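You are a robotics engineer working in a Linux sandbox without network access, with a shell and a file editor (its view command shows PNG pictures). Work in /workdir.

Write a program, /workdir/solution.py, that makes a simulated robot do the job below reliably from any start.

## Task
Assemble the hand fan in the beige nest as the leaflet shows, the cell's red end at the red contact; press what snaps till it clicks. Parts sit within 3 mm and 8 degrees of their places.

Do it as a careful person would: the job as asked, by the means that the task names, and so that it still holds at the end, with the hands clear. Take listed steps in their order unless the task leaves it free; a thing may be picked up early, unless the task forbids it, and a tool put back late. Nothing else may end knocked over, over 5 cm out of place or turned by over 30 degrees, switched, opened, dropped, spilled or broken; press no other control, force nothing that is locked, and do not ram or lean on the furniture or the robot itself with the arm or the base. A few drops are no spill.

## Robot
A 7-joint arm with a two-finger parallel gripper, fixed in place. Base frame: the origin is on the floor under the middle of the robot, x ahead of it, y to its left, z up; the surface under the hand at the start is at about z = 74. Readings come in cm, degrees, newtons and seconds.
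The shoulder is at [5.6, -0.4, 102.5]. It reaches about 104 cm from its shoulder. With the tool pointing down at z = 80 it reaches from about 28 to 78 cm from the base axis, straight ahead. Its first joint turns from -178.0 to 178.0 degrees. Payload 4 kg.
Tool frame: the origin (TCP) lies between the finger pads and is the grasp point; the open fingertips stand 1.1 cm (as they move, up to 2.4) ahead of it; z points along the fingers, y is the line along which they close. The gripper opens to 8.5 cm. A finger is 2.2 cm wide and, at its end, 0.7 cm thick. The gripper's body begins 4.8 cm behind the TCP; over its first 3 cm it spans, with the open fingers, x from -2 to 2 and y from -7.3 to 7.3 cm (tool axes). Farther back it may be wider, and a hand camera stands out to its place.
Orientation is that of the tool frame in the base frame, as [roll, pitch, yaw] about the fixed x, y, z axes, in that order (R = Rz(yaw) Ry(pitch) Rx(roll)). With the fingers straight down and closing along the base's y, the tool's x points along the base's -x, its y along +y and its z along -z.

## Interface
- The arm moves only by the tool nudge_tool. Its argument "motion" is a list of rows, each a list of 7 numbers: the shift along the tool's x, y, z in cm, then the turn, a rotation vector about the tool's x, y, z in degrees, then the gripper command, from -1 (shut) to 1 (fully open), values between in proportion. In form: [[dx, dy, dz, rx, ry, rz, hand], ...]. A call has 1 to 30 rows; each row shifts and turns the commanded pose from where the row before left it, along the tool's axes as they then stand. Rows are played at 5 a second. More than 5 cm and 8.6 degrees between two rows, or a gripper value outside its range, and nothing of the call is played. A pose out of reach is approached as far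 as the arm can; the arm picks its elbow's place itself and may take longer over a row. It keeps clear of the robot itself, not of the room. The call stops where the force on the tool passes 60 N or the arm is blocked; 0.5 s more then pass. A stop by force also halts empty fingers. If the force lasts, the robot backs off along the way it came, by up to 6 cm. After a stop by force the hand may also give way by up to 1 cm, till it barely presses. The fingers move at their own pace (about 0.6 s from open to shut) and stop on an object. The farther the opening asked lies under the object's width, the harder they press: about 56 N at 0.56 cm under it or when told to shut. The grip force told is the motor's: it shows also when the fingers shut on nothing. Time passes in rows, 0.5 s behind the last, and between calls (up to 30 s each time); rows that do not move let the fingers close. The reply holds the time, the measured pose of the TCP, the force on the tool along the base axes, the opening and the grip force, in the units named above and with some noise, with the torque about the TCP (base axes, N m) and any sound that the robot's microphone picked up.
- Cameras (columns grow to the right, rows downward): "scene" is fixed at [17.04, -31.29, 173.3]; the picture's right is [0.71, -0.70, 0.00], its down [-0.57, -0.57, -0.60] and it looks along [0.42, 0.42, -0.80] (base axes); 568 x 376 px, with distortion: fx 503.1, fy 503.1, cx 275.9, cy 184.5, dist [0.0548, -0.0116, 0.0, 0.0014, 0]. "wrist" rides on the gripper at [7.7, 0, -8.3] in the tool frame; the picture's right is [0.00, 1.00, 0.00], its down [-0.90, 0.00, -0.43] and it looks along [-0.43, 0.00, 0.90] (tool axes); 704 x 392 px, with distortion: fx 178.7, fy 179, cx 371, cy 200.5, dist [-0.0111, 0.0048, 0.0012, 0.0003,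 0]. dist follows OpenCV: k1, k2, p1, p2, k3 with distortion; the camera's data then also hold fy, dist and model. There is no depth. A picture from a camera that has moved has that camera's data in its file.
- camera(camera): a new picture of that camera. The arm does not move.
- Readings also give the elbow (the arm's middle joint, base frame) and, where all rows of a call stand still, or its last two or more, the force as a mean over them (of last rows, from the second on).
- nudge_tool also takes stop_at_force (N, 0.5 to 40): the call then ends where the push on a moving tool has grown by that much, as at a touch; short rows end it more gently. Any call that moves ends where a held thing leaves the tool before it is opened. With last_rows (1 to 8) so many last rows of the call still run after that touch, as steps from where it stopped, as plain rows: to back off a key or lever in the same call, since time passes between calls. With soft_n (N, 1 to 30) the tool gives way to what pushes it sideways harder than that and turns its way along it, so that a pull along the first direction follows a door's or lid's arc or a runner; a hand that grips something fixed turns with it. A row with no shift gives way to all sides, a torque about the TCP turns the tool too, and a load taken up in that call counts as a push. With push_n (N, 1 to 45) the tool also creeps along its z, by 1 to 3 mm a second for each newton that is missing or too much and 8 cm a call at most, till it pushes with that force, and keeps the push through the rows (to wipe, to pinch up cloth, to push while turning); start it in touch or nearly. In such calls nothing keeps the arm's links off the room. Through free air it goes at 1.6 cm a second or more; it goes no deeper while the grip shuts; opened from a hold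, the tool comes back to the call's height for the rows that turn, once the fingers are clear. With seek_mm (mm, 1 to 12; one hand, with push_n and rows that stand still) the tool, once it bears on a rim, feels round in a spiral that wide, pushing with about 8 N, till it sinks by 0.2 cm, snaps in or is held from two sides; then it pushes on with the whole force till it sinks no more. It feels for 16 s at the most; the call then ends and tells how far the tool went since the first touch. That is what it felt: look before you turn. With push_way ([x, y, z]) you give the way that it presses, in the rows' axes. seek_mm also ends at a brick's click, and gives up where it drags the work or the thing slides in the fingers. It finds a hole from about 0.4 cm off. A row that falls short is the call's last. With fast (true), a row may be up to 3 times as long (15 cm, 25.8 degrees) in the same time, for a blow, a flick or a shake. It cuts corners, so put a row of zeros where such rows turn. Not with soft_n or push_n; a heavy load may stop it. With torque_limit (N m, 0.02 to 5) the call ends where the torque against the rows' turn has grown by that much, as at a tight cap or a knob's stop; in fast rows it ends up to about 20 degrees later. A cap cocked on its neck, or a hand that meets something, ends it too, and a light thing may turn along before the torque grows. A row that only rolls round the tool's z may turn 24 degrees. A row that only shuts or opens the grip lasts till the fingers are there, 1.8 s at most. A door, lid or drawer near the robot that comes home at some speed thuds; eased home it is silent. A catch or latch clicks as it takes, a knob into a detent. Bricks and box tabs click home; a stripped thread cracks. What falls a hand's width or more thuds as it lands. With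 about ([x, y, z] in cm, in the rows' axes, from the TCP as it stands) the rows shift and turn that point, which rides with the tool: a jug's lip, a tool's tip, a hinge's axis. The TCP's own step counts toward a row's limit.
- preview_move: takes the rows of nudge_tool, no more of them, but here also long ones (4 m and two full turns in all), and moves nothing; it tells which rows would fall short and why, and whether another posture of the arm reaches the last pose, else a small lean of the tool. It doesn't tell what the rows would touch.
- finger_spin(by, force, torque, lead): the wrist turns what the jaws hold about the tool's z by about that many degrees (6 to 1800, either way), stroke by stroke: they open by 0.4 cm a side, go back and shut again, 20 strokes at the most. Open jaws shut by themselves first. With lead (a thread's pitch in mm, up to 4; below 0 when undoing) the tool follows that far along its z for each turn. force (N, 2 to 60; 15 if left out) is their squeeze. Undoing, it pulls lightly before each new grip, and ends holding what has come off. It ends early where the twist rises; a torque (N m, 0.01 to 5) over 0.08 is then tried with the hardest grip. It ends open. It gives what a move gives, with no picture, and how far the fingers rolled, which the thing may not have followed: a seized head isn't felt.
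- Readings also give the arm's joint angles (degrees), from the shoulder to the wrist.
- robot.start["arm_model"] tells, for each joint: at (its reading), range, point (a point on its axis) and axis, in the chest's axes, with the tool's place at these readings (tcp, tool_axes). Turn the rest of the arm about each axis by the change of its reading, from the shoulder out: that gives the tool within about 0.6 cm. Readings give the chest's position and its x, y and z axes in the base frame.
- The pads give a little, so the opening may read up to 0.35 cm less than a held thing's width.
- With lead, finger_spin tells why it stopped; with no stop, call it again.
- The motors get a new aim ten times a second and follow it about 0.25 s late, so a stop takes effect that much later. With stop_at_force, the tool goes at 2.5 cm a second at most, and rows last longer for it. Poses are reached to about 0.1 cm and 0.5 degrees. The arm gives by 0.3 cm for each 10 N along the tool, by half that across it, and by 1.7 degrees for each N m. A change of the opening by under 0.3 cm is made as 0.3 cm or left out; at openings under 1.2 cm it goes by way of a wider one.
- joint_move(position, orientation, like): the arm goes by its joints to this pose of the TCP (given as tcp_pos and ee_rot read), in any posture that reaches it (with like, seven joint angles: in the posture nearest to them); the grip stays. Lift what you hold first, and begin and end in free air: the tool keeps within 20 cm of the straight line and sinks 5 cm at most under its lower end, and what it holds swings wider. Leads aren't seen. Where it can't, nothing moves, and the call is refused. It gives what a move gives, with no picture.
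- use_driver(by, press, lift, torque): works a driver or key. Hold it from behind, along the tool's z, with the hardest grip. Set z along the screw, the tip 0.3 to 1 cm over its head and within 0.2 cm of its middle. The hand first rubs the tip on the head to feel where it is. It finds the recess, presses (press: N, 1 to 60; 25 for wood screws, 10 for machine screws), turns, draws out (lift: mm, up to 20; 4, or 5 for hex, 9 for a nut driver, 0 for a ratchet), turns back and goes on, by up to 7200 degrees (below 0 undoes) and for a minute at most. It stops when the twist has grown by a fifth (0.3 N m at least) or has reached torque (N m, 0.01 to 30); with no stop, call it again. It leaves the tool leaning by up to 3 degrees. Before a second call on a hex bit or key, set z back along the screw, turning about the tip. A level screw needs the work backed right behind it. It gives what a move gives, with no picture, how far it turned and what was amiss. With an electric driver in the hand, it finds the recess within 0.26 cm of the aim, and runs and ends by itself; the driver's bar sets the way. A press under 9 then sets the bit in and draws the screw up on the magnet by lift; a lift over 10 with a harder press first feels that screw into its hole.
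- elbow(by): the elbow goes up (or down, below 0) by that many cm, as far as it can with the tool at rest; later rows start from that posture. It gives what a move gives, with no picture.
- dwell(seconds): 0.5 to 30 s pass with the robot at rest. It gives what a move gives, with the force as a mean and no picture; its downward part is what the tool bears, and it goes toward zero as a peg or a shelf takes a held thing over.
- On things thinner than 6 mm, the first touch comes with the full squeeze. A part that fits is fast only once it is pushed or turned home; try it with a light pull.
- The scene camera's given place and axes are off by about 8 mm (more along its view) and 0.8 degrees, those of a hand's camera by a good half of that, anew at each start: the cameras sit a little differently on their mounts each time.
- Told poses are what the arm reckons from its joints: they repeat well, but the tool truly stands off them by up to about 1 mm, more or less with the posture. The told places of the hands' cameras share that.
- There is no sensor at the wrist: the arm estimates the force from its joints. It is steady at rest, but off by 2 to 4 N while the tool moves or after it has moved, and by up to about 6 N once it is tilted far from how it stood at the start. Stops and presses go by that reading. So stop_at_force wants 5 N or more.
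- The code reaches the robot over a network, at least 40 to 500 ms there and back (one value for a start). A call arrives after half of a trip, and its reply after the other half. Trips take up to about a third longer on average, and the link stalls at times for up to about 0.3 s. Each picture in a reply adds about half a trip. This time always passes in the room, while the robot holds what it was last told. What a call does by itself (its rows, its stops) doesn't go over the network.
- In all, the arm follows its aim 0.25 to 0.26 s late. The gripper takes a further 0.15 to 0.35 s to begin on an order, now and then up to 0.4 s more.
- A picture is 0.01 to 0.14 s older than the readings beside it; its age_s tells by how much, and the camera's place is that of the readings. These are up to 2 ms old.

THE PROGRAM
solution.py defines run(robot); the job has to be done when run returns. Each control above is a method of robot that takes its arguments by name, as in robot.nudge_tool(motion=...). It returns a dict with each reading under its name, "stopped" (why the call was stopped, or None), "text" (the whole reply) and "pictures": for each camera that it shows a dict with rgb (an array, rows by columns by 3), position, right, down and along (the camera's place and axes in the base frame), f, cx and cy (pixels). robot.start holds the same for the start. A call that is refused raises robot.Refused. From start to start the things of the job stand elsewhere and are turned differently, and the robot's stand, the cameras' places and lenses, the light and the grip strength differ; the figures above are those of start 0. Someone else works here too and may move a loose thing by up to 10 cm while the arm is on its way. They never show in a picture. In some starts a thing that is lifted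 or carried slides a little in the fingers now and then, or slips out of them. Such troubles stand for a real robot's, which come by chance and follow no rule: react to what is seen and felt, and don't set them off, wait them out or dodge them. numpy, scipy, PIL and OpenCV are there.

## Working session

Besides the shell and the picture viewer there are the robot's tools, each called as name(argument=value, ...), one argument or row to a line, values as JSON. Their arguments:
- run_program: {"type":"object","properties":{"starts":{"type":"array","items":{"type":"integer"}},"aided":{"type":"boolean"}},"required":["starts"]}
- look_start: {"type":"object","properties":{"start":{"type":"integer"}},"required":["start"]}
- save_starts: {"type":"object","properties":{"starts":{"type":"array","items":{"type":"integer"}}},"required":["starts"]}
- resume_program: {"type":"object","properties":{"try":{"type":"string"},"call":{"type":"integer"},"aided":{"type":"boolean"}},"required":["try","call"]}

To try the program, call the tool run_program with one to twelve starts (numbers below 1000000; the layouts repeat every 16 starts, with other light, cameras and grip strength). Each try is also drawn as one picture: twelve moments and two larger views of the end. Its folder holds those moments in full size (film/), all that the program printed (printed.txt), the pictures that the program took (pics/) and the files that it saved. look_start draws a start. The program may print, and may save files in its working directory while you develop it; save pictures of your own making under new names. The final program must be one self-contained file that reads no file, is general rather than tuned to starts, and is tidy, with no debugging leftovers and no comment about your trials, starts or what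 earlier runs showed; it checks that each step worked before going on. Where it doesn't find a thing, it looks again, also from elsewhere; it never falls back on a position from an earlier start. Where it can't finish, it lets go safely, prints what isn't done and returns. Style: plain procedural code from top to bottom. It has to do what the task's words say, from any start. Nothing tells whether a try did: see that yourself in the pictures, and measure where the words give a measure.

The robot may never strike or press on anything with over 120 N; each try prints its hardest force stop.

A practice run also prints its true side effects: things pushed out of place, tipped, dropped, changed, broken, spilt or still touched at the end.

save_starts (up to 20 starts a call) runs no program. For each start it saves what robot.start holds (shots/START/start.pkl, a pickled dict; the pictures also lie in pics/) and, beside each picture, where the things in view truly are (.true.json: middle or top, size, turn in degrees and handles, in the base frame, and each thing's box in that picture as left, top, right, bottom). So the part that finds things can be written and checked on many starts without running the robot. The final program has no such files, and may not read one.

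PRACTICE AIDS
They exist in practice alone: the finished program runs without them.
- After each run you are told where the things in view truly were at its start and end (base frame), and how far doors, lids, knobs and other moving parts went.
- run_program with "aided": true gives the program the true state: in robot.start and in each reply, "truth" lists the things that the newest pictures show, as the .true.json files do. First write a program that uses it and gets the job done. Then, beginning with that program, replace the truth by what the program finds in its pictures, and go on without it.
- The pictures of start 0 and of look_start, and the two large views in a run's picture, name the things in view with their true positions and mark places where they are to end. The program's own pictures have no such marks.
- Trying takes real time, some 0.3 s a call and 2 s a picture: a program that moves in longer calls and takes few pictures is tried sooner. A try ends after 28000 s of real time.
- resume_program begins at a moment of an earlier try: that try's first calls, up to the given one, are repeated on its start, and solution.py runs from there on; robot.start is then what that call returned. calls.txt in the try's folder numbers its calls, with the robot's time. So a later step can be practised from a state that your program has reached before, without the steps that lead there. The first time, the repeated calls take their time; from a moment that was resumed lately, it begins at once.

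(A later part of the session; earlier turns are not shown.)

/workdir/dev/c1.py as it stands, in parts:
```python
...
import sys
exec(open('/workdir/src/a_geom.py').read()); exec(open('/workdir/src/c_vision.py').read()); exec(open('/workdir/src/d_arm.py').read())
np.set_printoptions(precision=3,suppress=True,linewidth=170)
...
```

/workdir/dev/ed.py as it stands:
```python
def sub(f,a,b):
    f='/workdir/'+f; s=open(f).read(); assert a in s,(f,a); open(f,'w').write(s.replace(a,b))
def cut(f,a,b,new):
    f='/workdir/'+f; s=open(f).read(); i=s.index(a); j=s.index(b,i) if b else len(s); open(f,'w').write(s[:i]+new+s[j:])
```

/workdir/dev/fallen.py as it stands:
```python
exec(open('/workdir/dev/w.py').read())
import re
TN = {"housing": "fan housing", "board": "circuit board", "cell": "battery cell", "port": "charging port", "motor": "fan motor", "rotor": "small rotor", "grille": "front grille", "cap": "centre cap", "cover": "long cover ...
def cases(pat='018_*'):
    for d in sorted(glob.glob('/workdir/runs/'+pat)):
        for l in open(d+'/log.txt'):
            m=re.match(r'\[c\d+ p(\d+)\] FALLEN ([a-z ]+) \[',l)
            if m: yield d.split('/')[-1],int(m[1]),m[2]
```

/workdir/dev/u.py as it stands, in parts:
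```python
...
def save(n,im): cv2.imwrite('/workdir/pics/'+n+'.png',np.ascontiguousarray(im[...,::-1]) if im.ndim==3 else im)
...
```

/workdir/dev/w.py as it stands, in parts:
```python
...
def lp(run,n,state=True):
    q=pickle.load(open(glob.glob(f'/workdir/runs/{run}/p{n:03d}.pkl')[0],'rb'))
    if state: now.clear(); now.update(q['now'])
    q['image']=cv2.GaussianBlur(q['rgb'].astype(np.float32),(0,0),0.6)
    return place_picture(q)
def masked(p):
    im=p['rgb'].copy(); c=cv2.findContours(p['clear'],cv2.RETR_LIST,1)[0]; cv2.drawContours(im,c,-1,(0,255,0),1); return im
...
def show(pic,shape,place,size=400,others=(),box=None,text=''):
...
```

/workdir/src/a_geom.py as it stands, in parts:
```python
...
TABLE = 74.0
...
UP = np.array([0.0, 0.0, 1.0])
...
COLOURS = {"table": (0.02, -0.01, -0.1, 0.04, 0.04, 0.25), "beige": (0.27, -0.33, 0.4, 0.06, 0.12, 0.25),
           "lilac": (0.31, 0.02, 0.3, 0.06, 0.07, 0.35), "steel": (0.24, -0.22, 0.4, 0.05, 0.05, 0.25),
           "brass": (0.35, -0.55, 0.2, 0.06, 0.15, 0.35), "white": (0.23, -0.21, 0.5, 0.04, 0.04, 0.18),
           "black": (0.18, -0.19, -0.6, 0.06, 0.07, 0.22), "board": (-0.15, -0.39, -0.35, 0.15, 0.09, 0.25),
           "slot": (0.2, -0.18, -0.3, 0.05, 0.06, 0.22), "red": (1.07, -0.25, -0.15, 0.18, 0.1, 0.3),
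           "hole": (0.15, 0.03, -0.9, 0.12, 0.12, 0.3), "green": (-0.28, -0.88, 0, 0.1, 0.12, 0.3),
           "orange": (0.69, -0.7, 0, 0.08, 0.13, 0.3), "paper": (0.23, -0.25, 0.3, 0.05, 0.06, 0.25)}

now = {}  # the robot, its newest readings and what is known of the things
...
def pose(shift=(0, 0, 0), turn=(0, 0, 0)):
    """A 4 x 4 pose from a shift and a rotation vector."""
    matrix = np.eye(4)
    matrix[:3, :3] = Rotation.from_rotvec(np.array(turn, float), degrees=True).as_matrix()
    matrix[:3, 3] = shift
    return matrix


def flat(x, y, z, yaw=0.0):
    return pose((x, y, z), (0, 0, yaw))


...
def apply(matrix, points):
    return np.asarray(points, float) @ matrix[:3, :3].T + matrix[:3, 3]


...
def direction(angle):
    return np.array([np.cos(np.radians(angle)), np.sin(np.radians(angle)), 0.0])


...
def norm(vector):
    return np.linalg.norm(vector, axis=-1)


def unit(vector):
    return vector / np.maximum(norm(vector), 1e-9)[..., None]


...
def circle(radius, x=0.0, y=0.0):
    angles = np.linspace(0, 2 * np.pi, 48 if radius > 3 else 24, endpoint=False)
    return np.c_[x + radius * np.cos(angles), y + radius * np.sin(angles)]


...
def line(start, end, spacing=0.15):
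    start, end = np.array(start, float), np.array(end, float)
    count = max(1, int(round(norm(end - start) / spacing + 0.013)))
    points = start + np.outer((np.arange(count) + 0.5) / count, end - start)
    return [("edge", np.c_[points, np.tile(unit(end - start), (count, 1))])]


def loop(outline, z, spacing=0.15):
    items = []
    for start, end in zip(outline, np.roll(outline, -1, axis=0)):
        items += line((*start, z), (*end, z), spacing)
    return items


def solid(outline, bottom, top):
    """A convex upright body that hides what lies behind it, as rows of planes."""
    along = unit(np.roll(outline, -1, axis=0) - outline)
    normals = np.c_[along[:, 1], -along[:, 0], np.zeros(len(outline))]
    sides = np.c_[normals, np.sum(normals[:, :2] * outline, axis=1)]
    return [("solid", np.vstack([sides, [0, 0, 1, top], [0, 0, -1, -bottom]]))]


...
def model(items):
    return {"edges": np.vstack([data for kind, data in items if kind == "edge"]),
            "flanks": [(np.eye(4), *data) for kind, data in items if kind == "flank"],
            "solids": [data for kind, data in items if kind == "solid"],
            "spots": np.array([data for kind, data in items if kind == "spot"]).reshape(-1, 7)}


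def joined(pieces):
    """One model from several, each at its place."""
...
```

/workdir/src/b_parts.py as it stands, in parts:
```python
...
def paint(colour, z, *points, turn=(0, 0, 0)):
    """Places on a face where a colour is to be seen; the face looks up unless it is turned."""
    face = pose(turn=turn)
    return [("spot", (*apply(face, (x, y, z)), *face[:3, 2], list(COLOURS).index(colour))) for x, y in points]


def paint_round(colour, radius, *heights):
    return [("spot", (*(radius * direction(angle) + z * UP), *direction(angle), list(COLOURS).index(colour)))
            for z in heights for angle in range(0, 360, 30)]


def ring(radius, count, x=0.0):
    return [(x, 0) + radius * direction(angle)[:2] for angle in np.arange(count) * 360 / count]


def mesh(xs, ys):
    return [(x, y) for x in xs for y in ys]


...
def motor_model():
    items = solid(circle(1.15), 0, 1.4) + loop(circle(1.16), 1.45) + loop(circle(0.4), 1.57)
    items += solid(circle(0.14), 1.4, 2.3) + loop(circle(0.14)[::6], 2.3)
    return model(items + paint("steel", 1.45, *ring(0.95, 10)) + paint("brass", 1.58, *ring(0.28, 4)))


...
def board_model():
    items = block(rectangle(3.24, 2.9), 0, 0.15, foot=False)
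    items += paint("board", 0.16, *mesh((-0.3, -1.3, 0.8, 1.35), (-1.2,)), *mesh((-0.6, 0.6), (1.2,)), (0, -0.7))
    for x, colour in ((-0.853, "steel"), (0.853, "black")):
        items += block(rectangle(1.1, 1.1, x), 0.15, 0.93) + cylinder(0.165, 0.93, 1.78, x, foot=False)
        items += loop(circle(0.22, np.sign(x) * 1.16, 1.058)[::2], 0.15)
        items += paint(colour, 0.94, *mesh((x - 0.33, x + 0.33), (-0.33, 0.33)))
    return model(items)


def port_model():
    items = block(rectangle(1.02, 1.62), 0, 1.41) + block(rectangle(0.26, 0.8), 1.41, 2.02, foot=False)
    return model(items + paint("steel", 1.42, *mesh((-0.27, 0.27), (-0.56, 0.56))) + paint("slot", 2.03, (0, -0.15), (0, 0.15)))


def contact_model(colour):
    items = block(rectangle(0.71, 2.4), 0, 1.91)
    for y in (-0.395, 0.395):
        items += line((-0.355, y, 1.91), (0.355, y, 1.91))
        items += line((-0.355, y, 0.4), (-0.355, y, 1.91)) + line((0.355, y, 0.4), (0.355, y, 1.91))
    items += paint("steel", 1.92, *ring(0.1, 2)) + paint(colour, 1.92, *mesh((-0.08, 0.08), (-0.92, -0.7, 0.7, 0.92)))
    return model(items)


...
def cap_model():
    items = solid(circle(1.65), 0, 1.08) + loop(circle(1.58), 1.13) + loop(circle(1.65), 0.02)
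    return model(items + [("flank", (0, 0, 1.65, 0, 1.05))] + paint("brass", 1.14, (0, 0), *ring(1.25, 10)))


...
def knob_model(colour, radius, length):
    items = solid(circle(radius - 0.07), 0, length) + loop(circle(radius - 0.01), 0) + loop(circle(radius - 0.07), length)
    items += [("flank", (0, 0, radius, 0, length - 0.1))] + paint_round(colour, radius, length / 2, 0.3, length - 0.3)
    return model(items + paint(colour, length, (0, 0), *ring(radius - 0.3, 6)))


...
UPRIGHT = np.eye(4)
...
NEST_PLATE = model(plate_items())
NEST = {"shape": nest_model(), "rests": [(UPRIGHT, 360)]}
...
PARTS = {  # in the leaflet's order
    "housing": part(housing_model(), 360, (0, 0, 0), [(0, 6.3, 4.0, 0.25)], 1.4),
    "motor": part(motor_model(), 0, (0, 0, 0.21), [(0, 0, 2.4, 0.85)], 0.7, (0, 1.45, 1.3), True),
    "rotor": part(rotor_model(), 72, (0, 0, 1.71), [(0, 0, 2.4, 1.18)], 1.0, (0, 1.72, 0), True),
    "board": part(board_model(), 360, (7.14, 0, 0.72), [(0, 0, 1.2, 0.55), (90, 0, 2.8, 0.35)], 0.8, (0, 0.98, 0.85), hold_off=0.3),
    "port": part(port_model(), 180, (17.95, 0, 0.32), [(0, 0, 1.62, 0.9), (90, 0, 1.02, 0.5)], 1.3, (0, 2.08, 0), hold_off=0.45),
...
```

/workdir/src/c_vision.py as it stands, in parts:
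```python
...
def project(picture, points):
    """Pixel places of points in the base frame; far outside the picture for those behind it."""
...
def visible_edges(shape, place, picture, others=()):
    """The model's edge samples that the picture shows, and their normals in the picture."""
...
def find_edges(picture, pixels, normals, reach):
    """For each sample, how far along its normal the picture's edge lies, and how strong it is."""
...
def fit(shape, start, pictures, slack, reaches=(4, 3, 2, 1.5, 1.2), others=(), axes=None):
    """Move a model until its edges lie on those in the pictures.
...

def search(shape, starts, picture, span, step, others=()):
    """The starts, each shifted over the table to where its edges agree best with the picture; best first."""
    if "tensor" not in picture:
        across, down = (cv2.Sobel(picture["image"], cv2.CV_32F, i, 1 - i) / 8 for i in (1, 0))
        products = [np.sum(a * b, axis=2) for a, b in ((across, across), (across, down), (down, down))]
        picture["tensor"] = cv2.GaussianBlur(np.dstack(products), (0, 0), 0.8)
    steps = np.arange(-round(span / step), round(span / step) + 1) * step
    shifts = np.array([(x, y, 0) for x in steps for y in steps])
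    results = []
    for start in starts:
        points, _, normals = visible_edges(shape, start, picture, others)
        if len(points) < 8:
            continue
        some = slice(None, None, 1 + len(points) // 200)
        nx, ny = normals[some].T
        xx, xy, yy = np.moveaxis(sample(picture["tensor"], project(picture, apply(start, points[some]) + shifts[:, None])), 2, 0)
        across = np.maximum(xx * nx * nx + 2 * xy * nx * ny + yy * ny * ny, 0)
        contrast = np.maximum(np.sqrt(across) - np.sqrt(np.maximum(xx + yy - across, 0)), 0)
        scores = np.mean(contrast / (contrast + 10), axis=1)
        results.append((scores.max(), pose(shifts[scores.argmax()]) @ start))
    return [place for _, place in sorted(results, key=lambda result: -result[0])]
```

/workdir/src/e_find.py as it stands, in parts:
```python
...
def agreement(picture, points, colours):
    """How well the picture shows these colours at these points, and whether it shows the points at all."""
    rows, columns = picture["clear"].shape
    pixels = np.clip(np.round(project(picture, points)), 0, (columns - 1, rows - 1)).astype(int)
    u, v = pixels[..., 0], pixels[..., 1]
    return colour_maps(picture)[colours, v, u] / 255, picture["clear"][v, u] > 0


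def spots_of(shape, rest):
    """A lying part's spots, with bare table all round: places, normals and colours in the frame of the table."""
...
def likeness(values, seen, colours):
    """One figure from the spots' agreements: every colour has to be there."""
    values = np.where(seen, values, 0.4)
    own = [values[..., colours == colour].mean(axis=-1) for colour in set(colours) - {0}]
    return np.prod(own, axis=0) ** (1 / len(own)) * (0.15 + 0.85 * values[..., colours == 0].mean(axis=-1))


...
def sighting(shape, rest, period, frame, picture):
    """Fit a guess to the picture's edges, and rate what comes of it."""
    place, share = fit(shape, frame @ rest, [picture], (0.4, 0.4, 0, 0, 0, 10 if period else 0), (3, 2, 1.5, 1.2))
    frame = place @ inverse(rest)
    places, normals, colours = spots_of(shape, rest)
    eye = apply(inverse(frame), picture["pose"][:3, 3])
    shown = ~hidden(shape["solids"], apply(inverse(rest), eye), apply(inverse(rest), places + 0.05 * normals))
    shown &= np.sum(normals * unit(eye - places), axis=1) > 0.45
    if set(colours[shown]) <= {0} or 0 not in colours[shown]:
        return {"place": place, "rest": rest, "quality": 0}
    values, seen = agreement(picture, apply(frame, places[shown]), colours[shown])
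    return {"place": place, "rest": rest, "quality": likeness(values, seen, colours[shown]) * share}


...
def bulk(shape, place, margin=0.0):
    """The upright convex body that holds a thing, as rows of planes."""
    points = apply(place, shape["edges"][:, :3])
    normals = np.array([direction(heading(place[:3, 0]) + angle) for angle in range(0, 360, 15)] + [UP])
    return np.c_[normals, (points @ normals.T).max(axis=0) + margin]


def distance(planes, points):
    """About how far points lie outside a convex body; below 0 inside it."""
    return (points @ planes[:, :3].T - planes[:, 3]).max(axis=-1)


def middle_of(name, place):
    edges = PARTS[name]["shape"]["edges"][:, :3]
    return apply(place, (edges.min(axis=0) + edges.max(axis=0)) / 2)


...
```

View /workdir/pics/t.png

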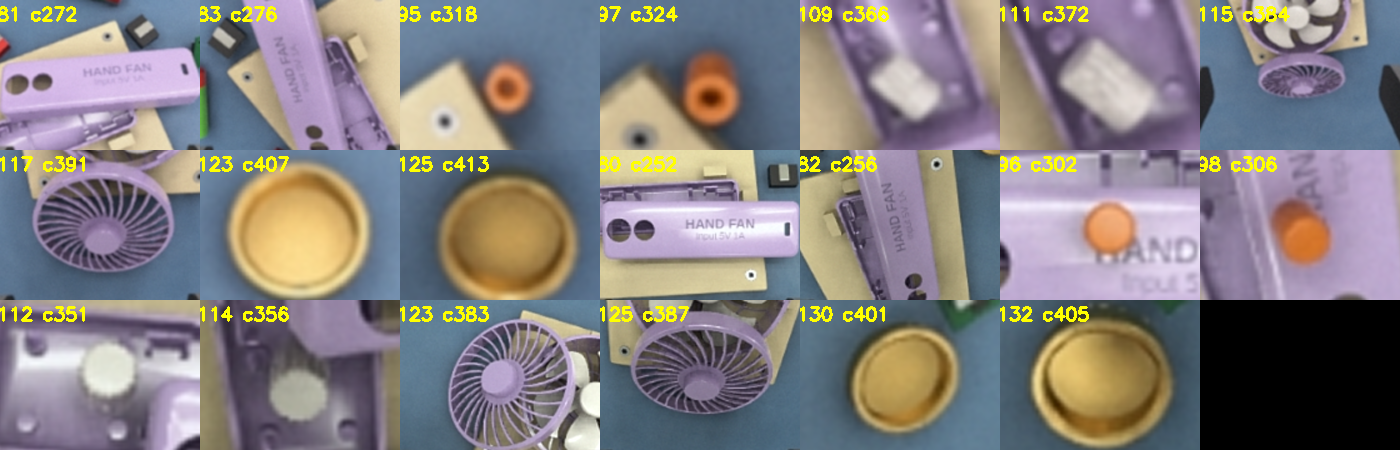

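```bash
cd /workdir && python3 - <<'EOF'
exec(open('dev/ed.py').read())
B='src/b_parts.py'
sub(B,'def ring(radius, count','''def paint_sides(colour, half, turn, *points):
    """Places, each along and up, on two opposite upright faces."""
    return [("spot", (*(half * direction(angle) + along * direction(angle + 90) + z * UP), *direction(angle), list(COLOURS).index(colour)))
            for angle in (turn, turn + 180) for along, z in points]


def paint_foot(colour, *points):
    return paint(colour, 0, *points, turn=(180, 0, 0))


def ring(radius, count''')
sub(B,'''    items += solid(circle(0.14), 1.4, 2.3)''','''    items += [("flank", (0, 0, 1.19, 0, 1.4))] + loop(circle(1.18), 0) + paint_round("steel", 1.2, 0.3, 1.1) + paint_foot("steel", *ring(0.8, 6))
    items += solid(circle(0.14), 1.4, 2.3)''')
sub(B,'''    for x, colour in ((-0.853''','''    items += paint_foot("underside", *mesh((-1.2, 0, 1.2), (-1, 0, 1)))
    for x, colour in ((-0.853''')
sub(B,'''(-0.33, 0.33)))
    return''','''(-0.33, 0.33))) + paint_sides(colour, 0.56, 90, (x, 0.55))[1:]
        items += paint_sides(colour, 0.56, 90, (-x, 0.55))[:1]
    return''')
sub(B,'''    return model(items + paint("steel", 1.42''','''    items += paint_sides("steel", 0.52, 0, *mesh((-0.5, 0.5), (0.35, 1.05))) + paint_sides("steel", 0.14, 0, (0, 1.75))
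    items += paint_sides("steel", 0.82, 90, (0, 0.35), (0, 1.05)) + paint_foot("steel", *ring(0.25, 4))
    return model(items + paint("steel", 1.42''')
sub(B,'''    items += paint("steel", 1.92, *ring''','''    items += line((-0.355, -0.395, 0.4), (-0.355, 0.395, 0.4)) + line((0.355, -0.395, 0.4), (0.355, 0.395, 0.4))
    items += paint_sides("steel", 0.36, 0, (0, 0.7), (0, 1.2), (0, 1.7)) + paint_sides(colour, 0.36, 0, (0, 0.17), *mesh((-0.8, 0.8), (0.4, 1.5)))
    items += paint_sides(colour, 1.21, 90, (0, 0.5), (0, 1.4)) + paint_foot(colour, (0, -0.8), (0, 0), (0, 0.8))
    items += paint("steel", 1.92, *ring''')
sub(B,'''loop(circle(1.65), 0.02)
''','''loop(circle(1.65), 0.02) + loop(circle(1.34), 0)
    items += paint_round("brass", 1.66, 0.55) + paint_foot("brass", (0, 0), *ring(1.5, 10))
''')
sub(B,'''*ring(radius - 0.3, 6)))''','''*ring(radius - 0.3, 6)) + paint_foot(colour, *ring(radius - 0.15, 6)))''')
sub('src/a_geom.py','"paper": (0.23','"underside": (-0.7, -0.75, -0.5, 0.2, 0.15, 0.3),\n           "paper": (0.23')
sub('src/e_find.py','    shown &= np.sum(normals * unit(eye - places), axis=1) > 0.45','    shown &= (np.sum(normals * unit(eye - places), axis=1) > 0.45) & (normals[:, 2] > 0.3)')
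cut('src/c_vision.py','def search(shape',None,'')
EOF
cat > src/ee_fallen.py <<'EOF'
# ---------------------------------------------------------------- finding a part that has fallen

def size_of(shape):
    return norm(np.ptp(shape["edges"][:, :3], axis=0))


def surroundings():
    """The nest and what has been fitted, as one model."""
    return joined([(NEST["shape"], now["nest"])] + [(PARTS[name]["shape"], now["housing"] @ place) for name, place in now["fitted"].items()])


def attitudes(part):
    """The ways that a fallen part may be turned: a small one can lie on any side, a large one only leans."""
    size = size_of(part["shape"])
    step = np.clip(110 / size, 8, 30) if size > 5 else 30
    tilts = [np.zeros(3)] + [count * step * axis for count in range(-5, 7) for axis in np.eye(3)[:2] if count and (size < 5 or abs(count) < 4)]
    return [flat(0, 0, 0, yaw) @ pose(turn=tilt) for tilt in tilts for yaw in np.arange(0, part["period"] or 90, 0.7 * step)]


def guesses_in_space(part, pictures, point, span):
    """Poses near a point at which the pictures agree on the part's colours; the likeliest first."""
    shape, size = part["shape"], size_of(part["shape"])
    step = 0.2 if size < 5 else 0.35
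    low, reach = np.r_[point[:2] - span - size, TABLE], np.r_[2 * (span + size), 2 * (span + size), 7.5]
    counts = (reach / step).astype(int)
    grid = low + step * np.moveaxis(np.indices(counts), 0, 3)
    own = np.unique(shape["spots"][:, 6].astype(int))
    values, seen = zip(*(agreement(picture, grid, own[:, None, None, None]) for picture in pictures))
    volume = np.zeros((len(COLOURS), *counts), np.float32)
    volume[own] = (np.sum(np.array(values) * np.array(seen)[:, None], axis=0) / np.maximum(np.sum(seen, axis=0), min(2, len(pictures)))) ** 2
    volume[0] = 1 - volume.max(axis=0)
    taken = [thing["bulk"] for thing in now["things"].values()] + now["screens"] + surroundings()["solids"]
    anchors = {}
    for colour in own:
        cells = np.argwhere(volume[colour] > 0.3)
        cells = cells[norm(low[:2] + step * cells[:, :2] - point[:2]) < span + size / 2]
        for planes in taken:
            cells = cells[distance(planes, low + step * cells) > 0.1]
        anchors[colour] = cells[np.argsort(-volume[colour][tuple(cells.T)])[:6000]]
    found = []
    for attitude in attitudes(part):
        places, normals, colours = spots_of(shape, attitude)
        places[colours == 0, 2] = apply(attitude, shape["edges"][:, :3])[:, 2].mean()
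        places, colours = places[normals[:, 2] > 0.45], colours[normals[:, 2] > 0.45]
        if colours[0] and len(anchors[colours[0]]):
            cells = np.clip(anchors[colours[0]][:, None] + np.round((places - places[0]) / step).astype(int), 0, counts - 1)
            scores = likeness(volume[colours, cells[..., 0], cells[..., 1], cells[..., 2]], True, colours)
            for _ in range(2):
                best = cells[scores.argmax(), 0]
                found.append((scores.max(), pose(low + step * best - places[0]) @ attitude))
                scores[norm(cells[:, 0] - best) * step < 1.5] = 0
    return [place for _, place in sorted(found, key=lambda guess: -guess[0])]


def rating(shape, place, pictures, solids):
    """How well a pose agrees with the edges and colours in all pictures, and how many edges speak for it."""
    hits, values, colours = [], [], []
    spots = joined([(shape, place)])["spots"]
    for picture in pictures:
        eye = picture["pose"][:3, 3]
        offsets, strengths = find_edges(picture, *visible_edges(shape, place, picture, [(solids, UPRIGHT)])[1:], 1.2)
        hits.extend((np.abs(offsets) < 0.8) & (strengths > 6))
        shown = spots[(np.sum(spots[:, 3:6] * unit(eye - spots[:, :3]), axis=1) > 0.3) & (spots[:, 5] > 0.3)]
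        value, seen = agreement(picture, shown[:, :3], shown[:, 6].astype(int))
        values.extend(value[seen])
        colours.extend(shown[seen, 6])
    if len(hits) < 20 or not values:
        return 0, 0
    own = [0.1 + 0.9 * np.mean(np.array(values)[np.array(colours) == colour]) for colour in set(colours)]
    points = apply(place, shape["edges"][:, :3])
    sunk = max(TABLE - points[:, 2].min(), -distance(bulk(NEST_PLATE, now["nest"]), points).min())
    buried = min(distance(planes, points.mean(axis=0)) for planes in solids) < -0.3
    quality = np.mean(hits) * np.prod(own) ** (0.5 / len(own)) * np.clip(1.6 - 3 * sunk, 0, 1) * (not buried)
    return quality, quality * sum(hits) ** 0.3


def search(name, pictures, point, span, known=()):
    """The pose of a part that may lie anyhow near a point, and how sure it is."""
    shape, solids = PARTS[name]["shape"], surroundings()["solids"]
    near = [planes for planes in solids if distance(planes, point) < span + 6]
    centre = shape["edges"][:, :3].mean(axis=0)
    places = list(known) + guesses_in_space(PARTS[name], pictures, point, span)[:120]
    for reaches, keep in (((5, 3), 16), ((4, 3, 2, 1.5, 1.2), 1)):
        places = [fit(shape, place, pictures, (0.5, 0.5, 0.5, 15, 15, 15), reaches, axes=pose(apply(place, centre)),
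                      others=[(near, UPRIGHT)] * (keep == 1))[0] for place in places]
        places = sorted(places, key=lambda place: -rating(shape, place, pictures, solids)[1])[:keep]
    return (places[0], rating(shape, places[0], pictures, solids)[0]) if places else (None, 0)


EOF
cat > dev/fs.py <<'EOF'
exec(open('/workdir/dev/fallen.py').read())
part=int(sys.argv[2]); ims=[]
for i,(run,n,name) in enumerate(cases(sys.argv[1])):
    if i%2!=part or (len(sys.argv)>3 and name.split()[0] not in sys.argv[3:]): continue
    P=[lp(run,k) for k in range(n-5,n+1)]; t=P[-1]['truth'][TN[name]]; c=np.array(t['centre']); point=np.r_[now['last seen'][name][:2],TABLE+1]
    if norm(point[:2]-c[:2])>16: continue
    now['things']={k:v for k,v in now['things'].items() if k!=name}
    t0=time.time(); a,qa=search(name,P[:3],point,15); t1=time.time()
    b,qb=search(name,P[3:],c,3,[a] if a is not None else [])
    f=lambda p,q:'none' if p is None else f"q{q:.2f} d{norm(middle_of(name,p)-c):.1f} tilt{np.degrees(np.arccos(np.clip(p[2,2],-1,1))):4.0f}"
    print(run[-2:],n,name[:5].ljust(5),'T',str(t['tilt']).ljust(3),'|',f(a,qa),'|',f(b,qb),f'| {t1-t0:.0f}s {time.time()-t1:.0f}s',flush=True)
    if b is not None: cv2.imwrite(f'pics/f_{i:02d}.png',show(P[4],PARTS[name]['shape'],b,200)[...,::-1])
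EOF
rm -f pics/f_*; export OMP_NUM_THREADS=1 OPENBLAS_NUM_THREADS=1; (python3 dev/fs.py '018_*' 0 > /tmp/a0 2>&1 & python3 dev/fs.py '018_*' 1 > /tmp/a1 2>&1; wait); cat /tmp/a0 /tmp/a1 | sort -k3,3
```

```text
20 48 black T 90  | q0.51 d14.2 tilt 134 | q0.93 d0.1 tilt  91 | 3s 2s
23 61 black T 0   | q0.85 d0.1 tilt   3 | q0.87 d0.1 tilt   1 | 3s 2s
24 55 black T 90  | q0.94 d0.1 tilt  90 | q0.88 d0.1 tilt  90 | 3s 2s
20 34 board T 0   | q0.27 d10.3 tilt  99 | q0.73 d0.1 tilt   1 | 3s 3s
24 36 board T 0   | q0.16 d11.5 tilt  52 | q0.80 d0.1 tilt   0 | 4s 4s
20 119 cap   T 0   | q0.86 d3.1 tilt   3 | q0.69 d3.0 tilt   3 | 3s 3s
23 125 cap   T 180 | q0.94 d0.2 tilt 178 | q0.89 d0.1 tilt 178 | 3s 3s
24 132 cap   T 180 | q0.60 d0.2 tilt 179 | q0.88 d0.2 tilt 180 | 3s 3s
20 64 cell  T 127 | q0.22 d13.3 tilt  51 | q0.88 d0.1 tilt  21 | 3s 3s
23 76 cell  T 14  | q0.78 d0.1 tilt  33 | q0.76 d0.2 tilt   3 | 3s 3s
24 74 cell  T 30  | q0.87 d0.1 tilt   2 | q0.81 d0.2 tilt  30 | 3s 3s
20 70 cover T 5   | q0.37 d4.6 tilt   3 | q0.86 d0.1 tilt   7 | 6s 6s
23 83 cover T 15  | q0.71 d0.2 tilt  14 | q0.67 d0.2 tilt  13 | 7s 7s
24 82 cover T 14  | q0.63 d0.2 tilt  13 | q0.77 d0.2 tilt  14 | 7s 7s
23 117 grill T 24  | q0.29 d21.5 tilt   6 | q0.78 d0.2 tilt  23 | 4s 4s
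24 125 grill T 28  | q0.87 d0.1 tilt  28 | q0.84 d0.1 tilt  28 | 4s 4s
23 97 key   T 180 | none | q0.83 d0.2 tilt 179 | 1s 2s
24 98 key   T 14  | q0.91 d0.2 tilt 164 | q0.89 d0.1 tilt 162 | 2s 2s
20 101 knob  T 90  | q0.47 d20.6 tilt  97 | q0.35 d20.5 tilt  98 | 2s 1s
23 111 knob  T 90  | q0.39 d8.0 tilt  29 | q0.81 d0.1 tilt  86 | 3s 2s
24 114 knob  T 0   | q0.81 d0.2 tilt   1 | q0.82 d0.1 tilt   2 | 3s 2s
20 41 port  T 0   | q0.77 d15.6 tilt 136 | q0.76 d0.1 tilt   1 | 3s 2s
23 48 port  T 90  | q0.40 d17.4 tilt  98 | q0.37 d0.2 tilt  88 | 3s 2s
24 44 port  T 90  | q0.61 d7.8 tilt 115 | q0.82 d0.1 tilt  88 | 3s 2s
20 55 red c T 0   | q0.67 d0.3 tilt 164 | q0.81 d0.1 tilt   3 | 3s 2s
23 68 red c T 90  | q0.44 d11.0 tilt 161 | q0.75 d0.2 tilt  91 | 3s 2s
24 63 red c T 90  | q0.19 d1.4 tilt 115 | q0.94 d0.2 tilt  93 | 3s 2s
```

```bash
cd /workdir && cat > dev/t.py <<'EOF'
exec(open('/workdir/dev/fallen.py').read())
ims=[]
for run,n,name in cases():
    if (run[-2:],n) in (('24',36),('23',97),('24',63),('20',119)):
        for k in range(n-5,n-2):
            p=lp(run,k); t=lp(run,n)['truth'][TN[name]]; im=masked(p); c=project(p,np.array(t['centre'])).astype(int); cv2.circle(im,tuple(map(int,c)),18,(255,0,0),2)
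            ims.append(cv2.resize(im,None,fx=.62,fy=.62,interpolation=cv2.INTER_AREA))
save('t',grid(ims,3))
EOF
python3 dev/t.py
```

```text
(no output)
```

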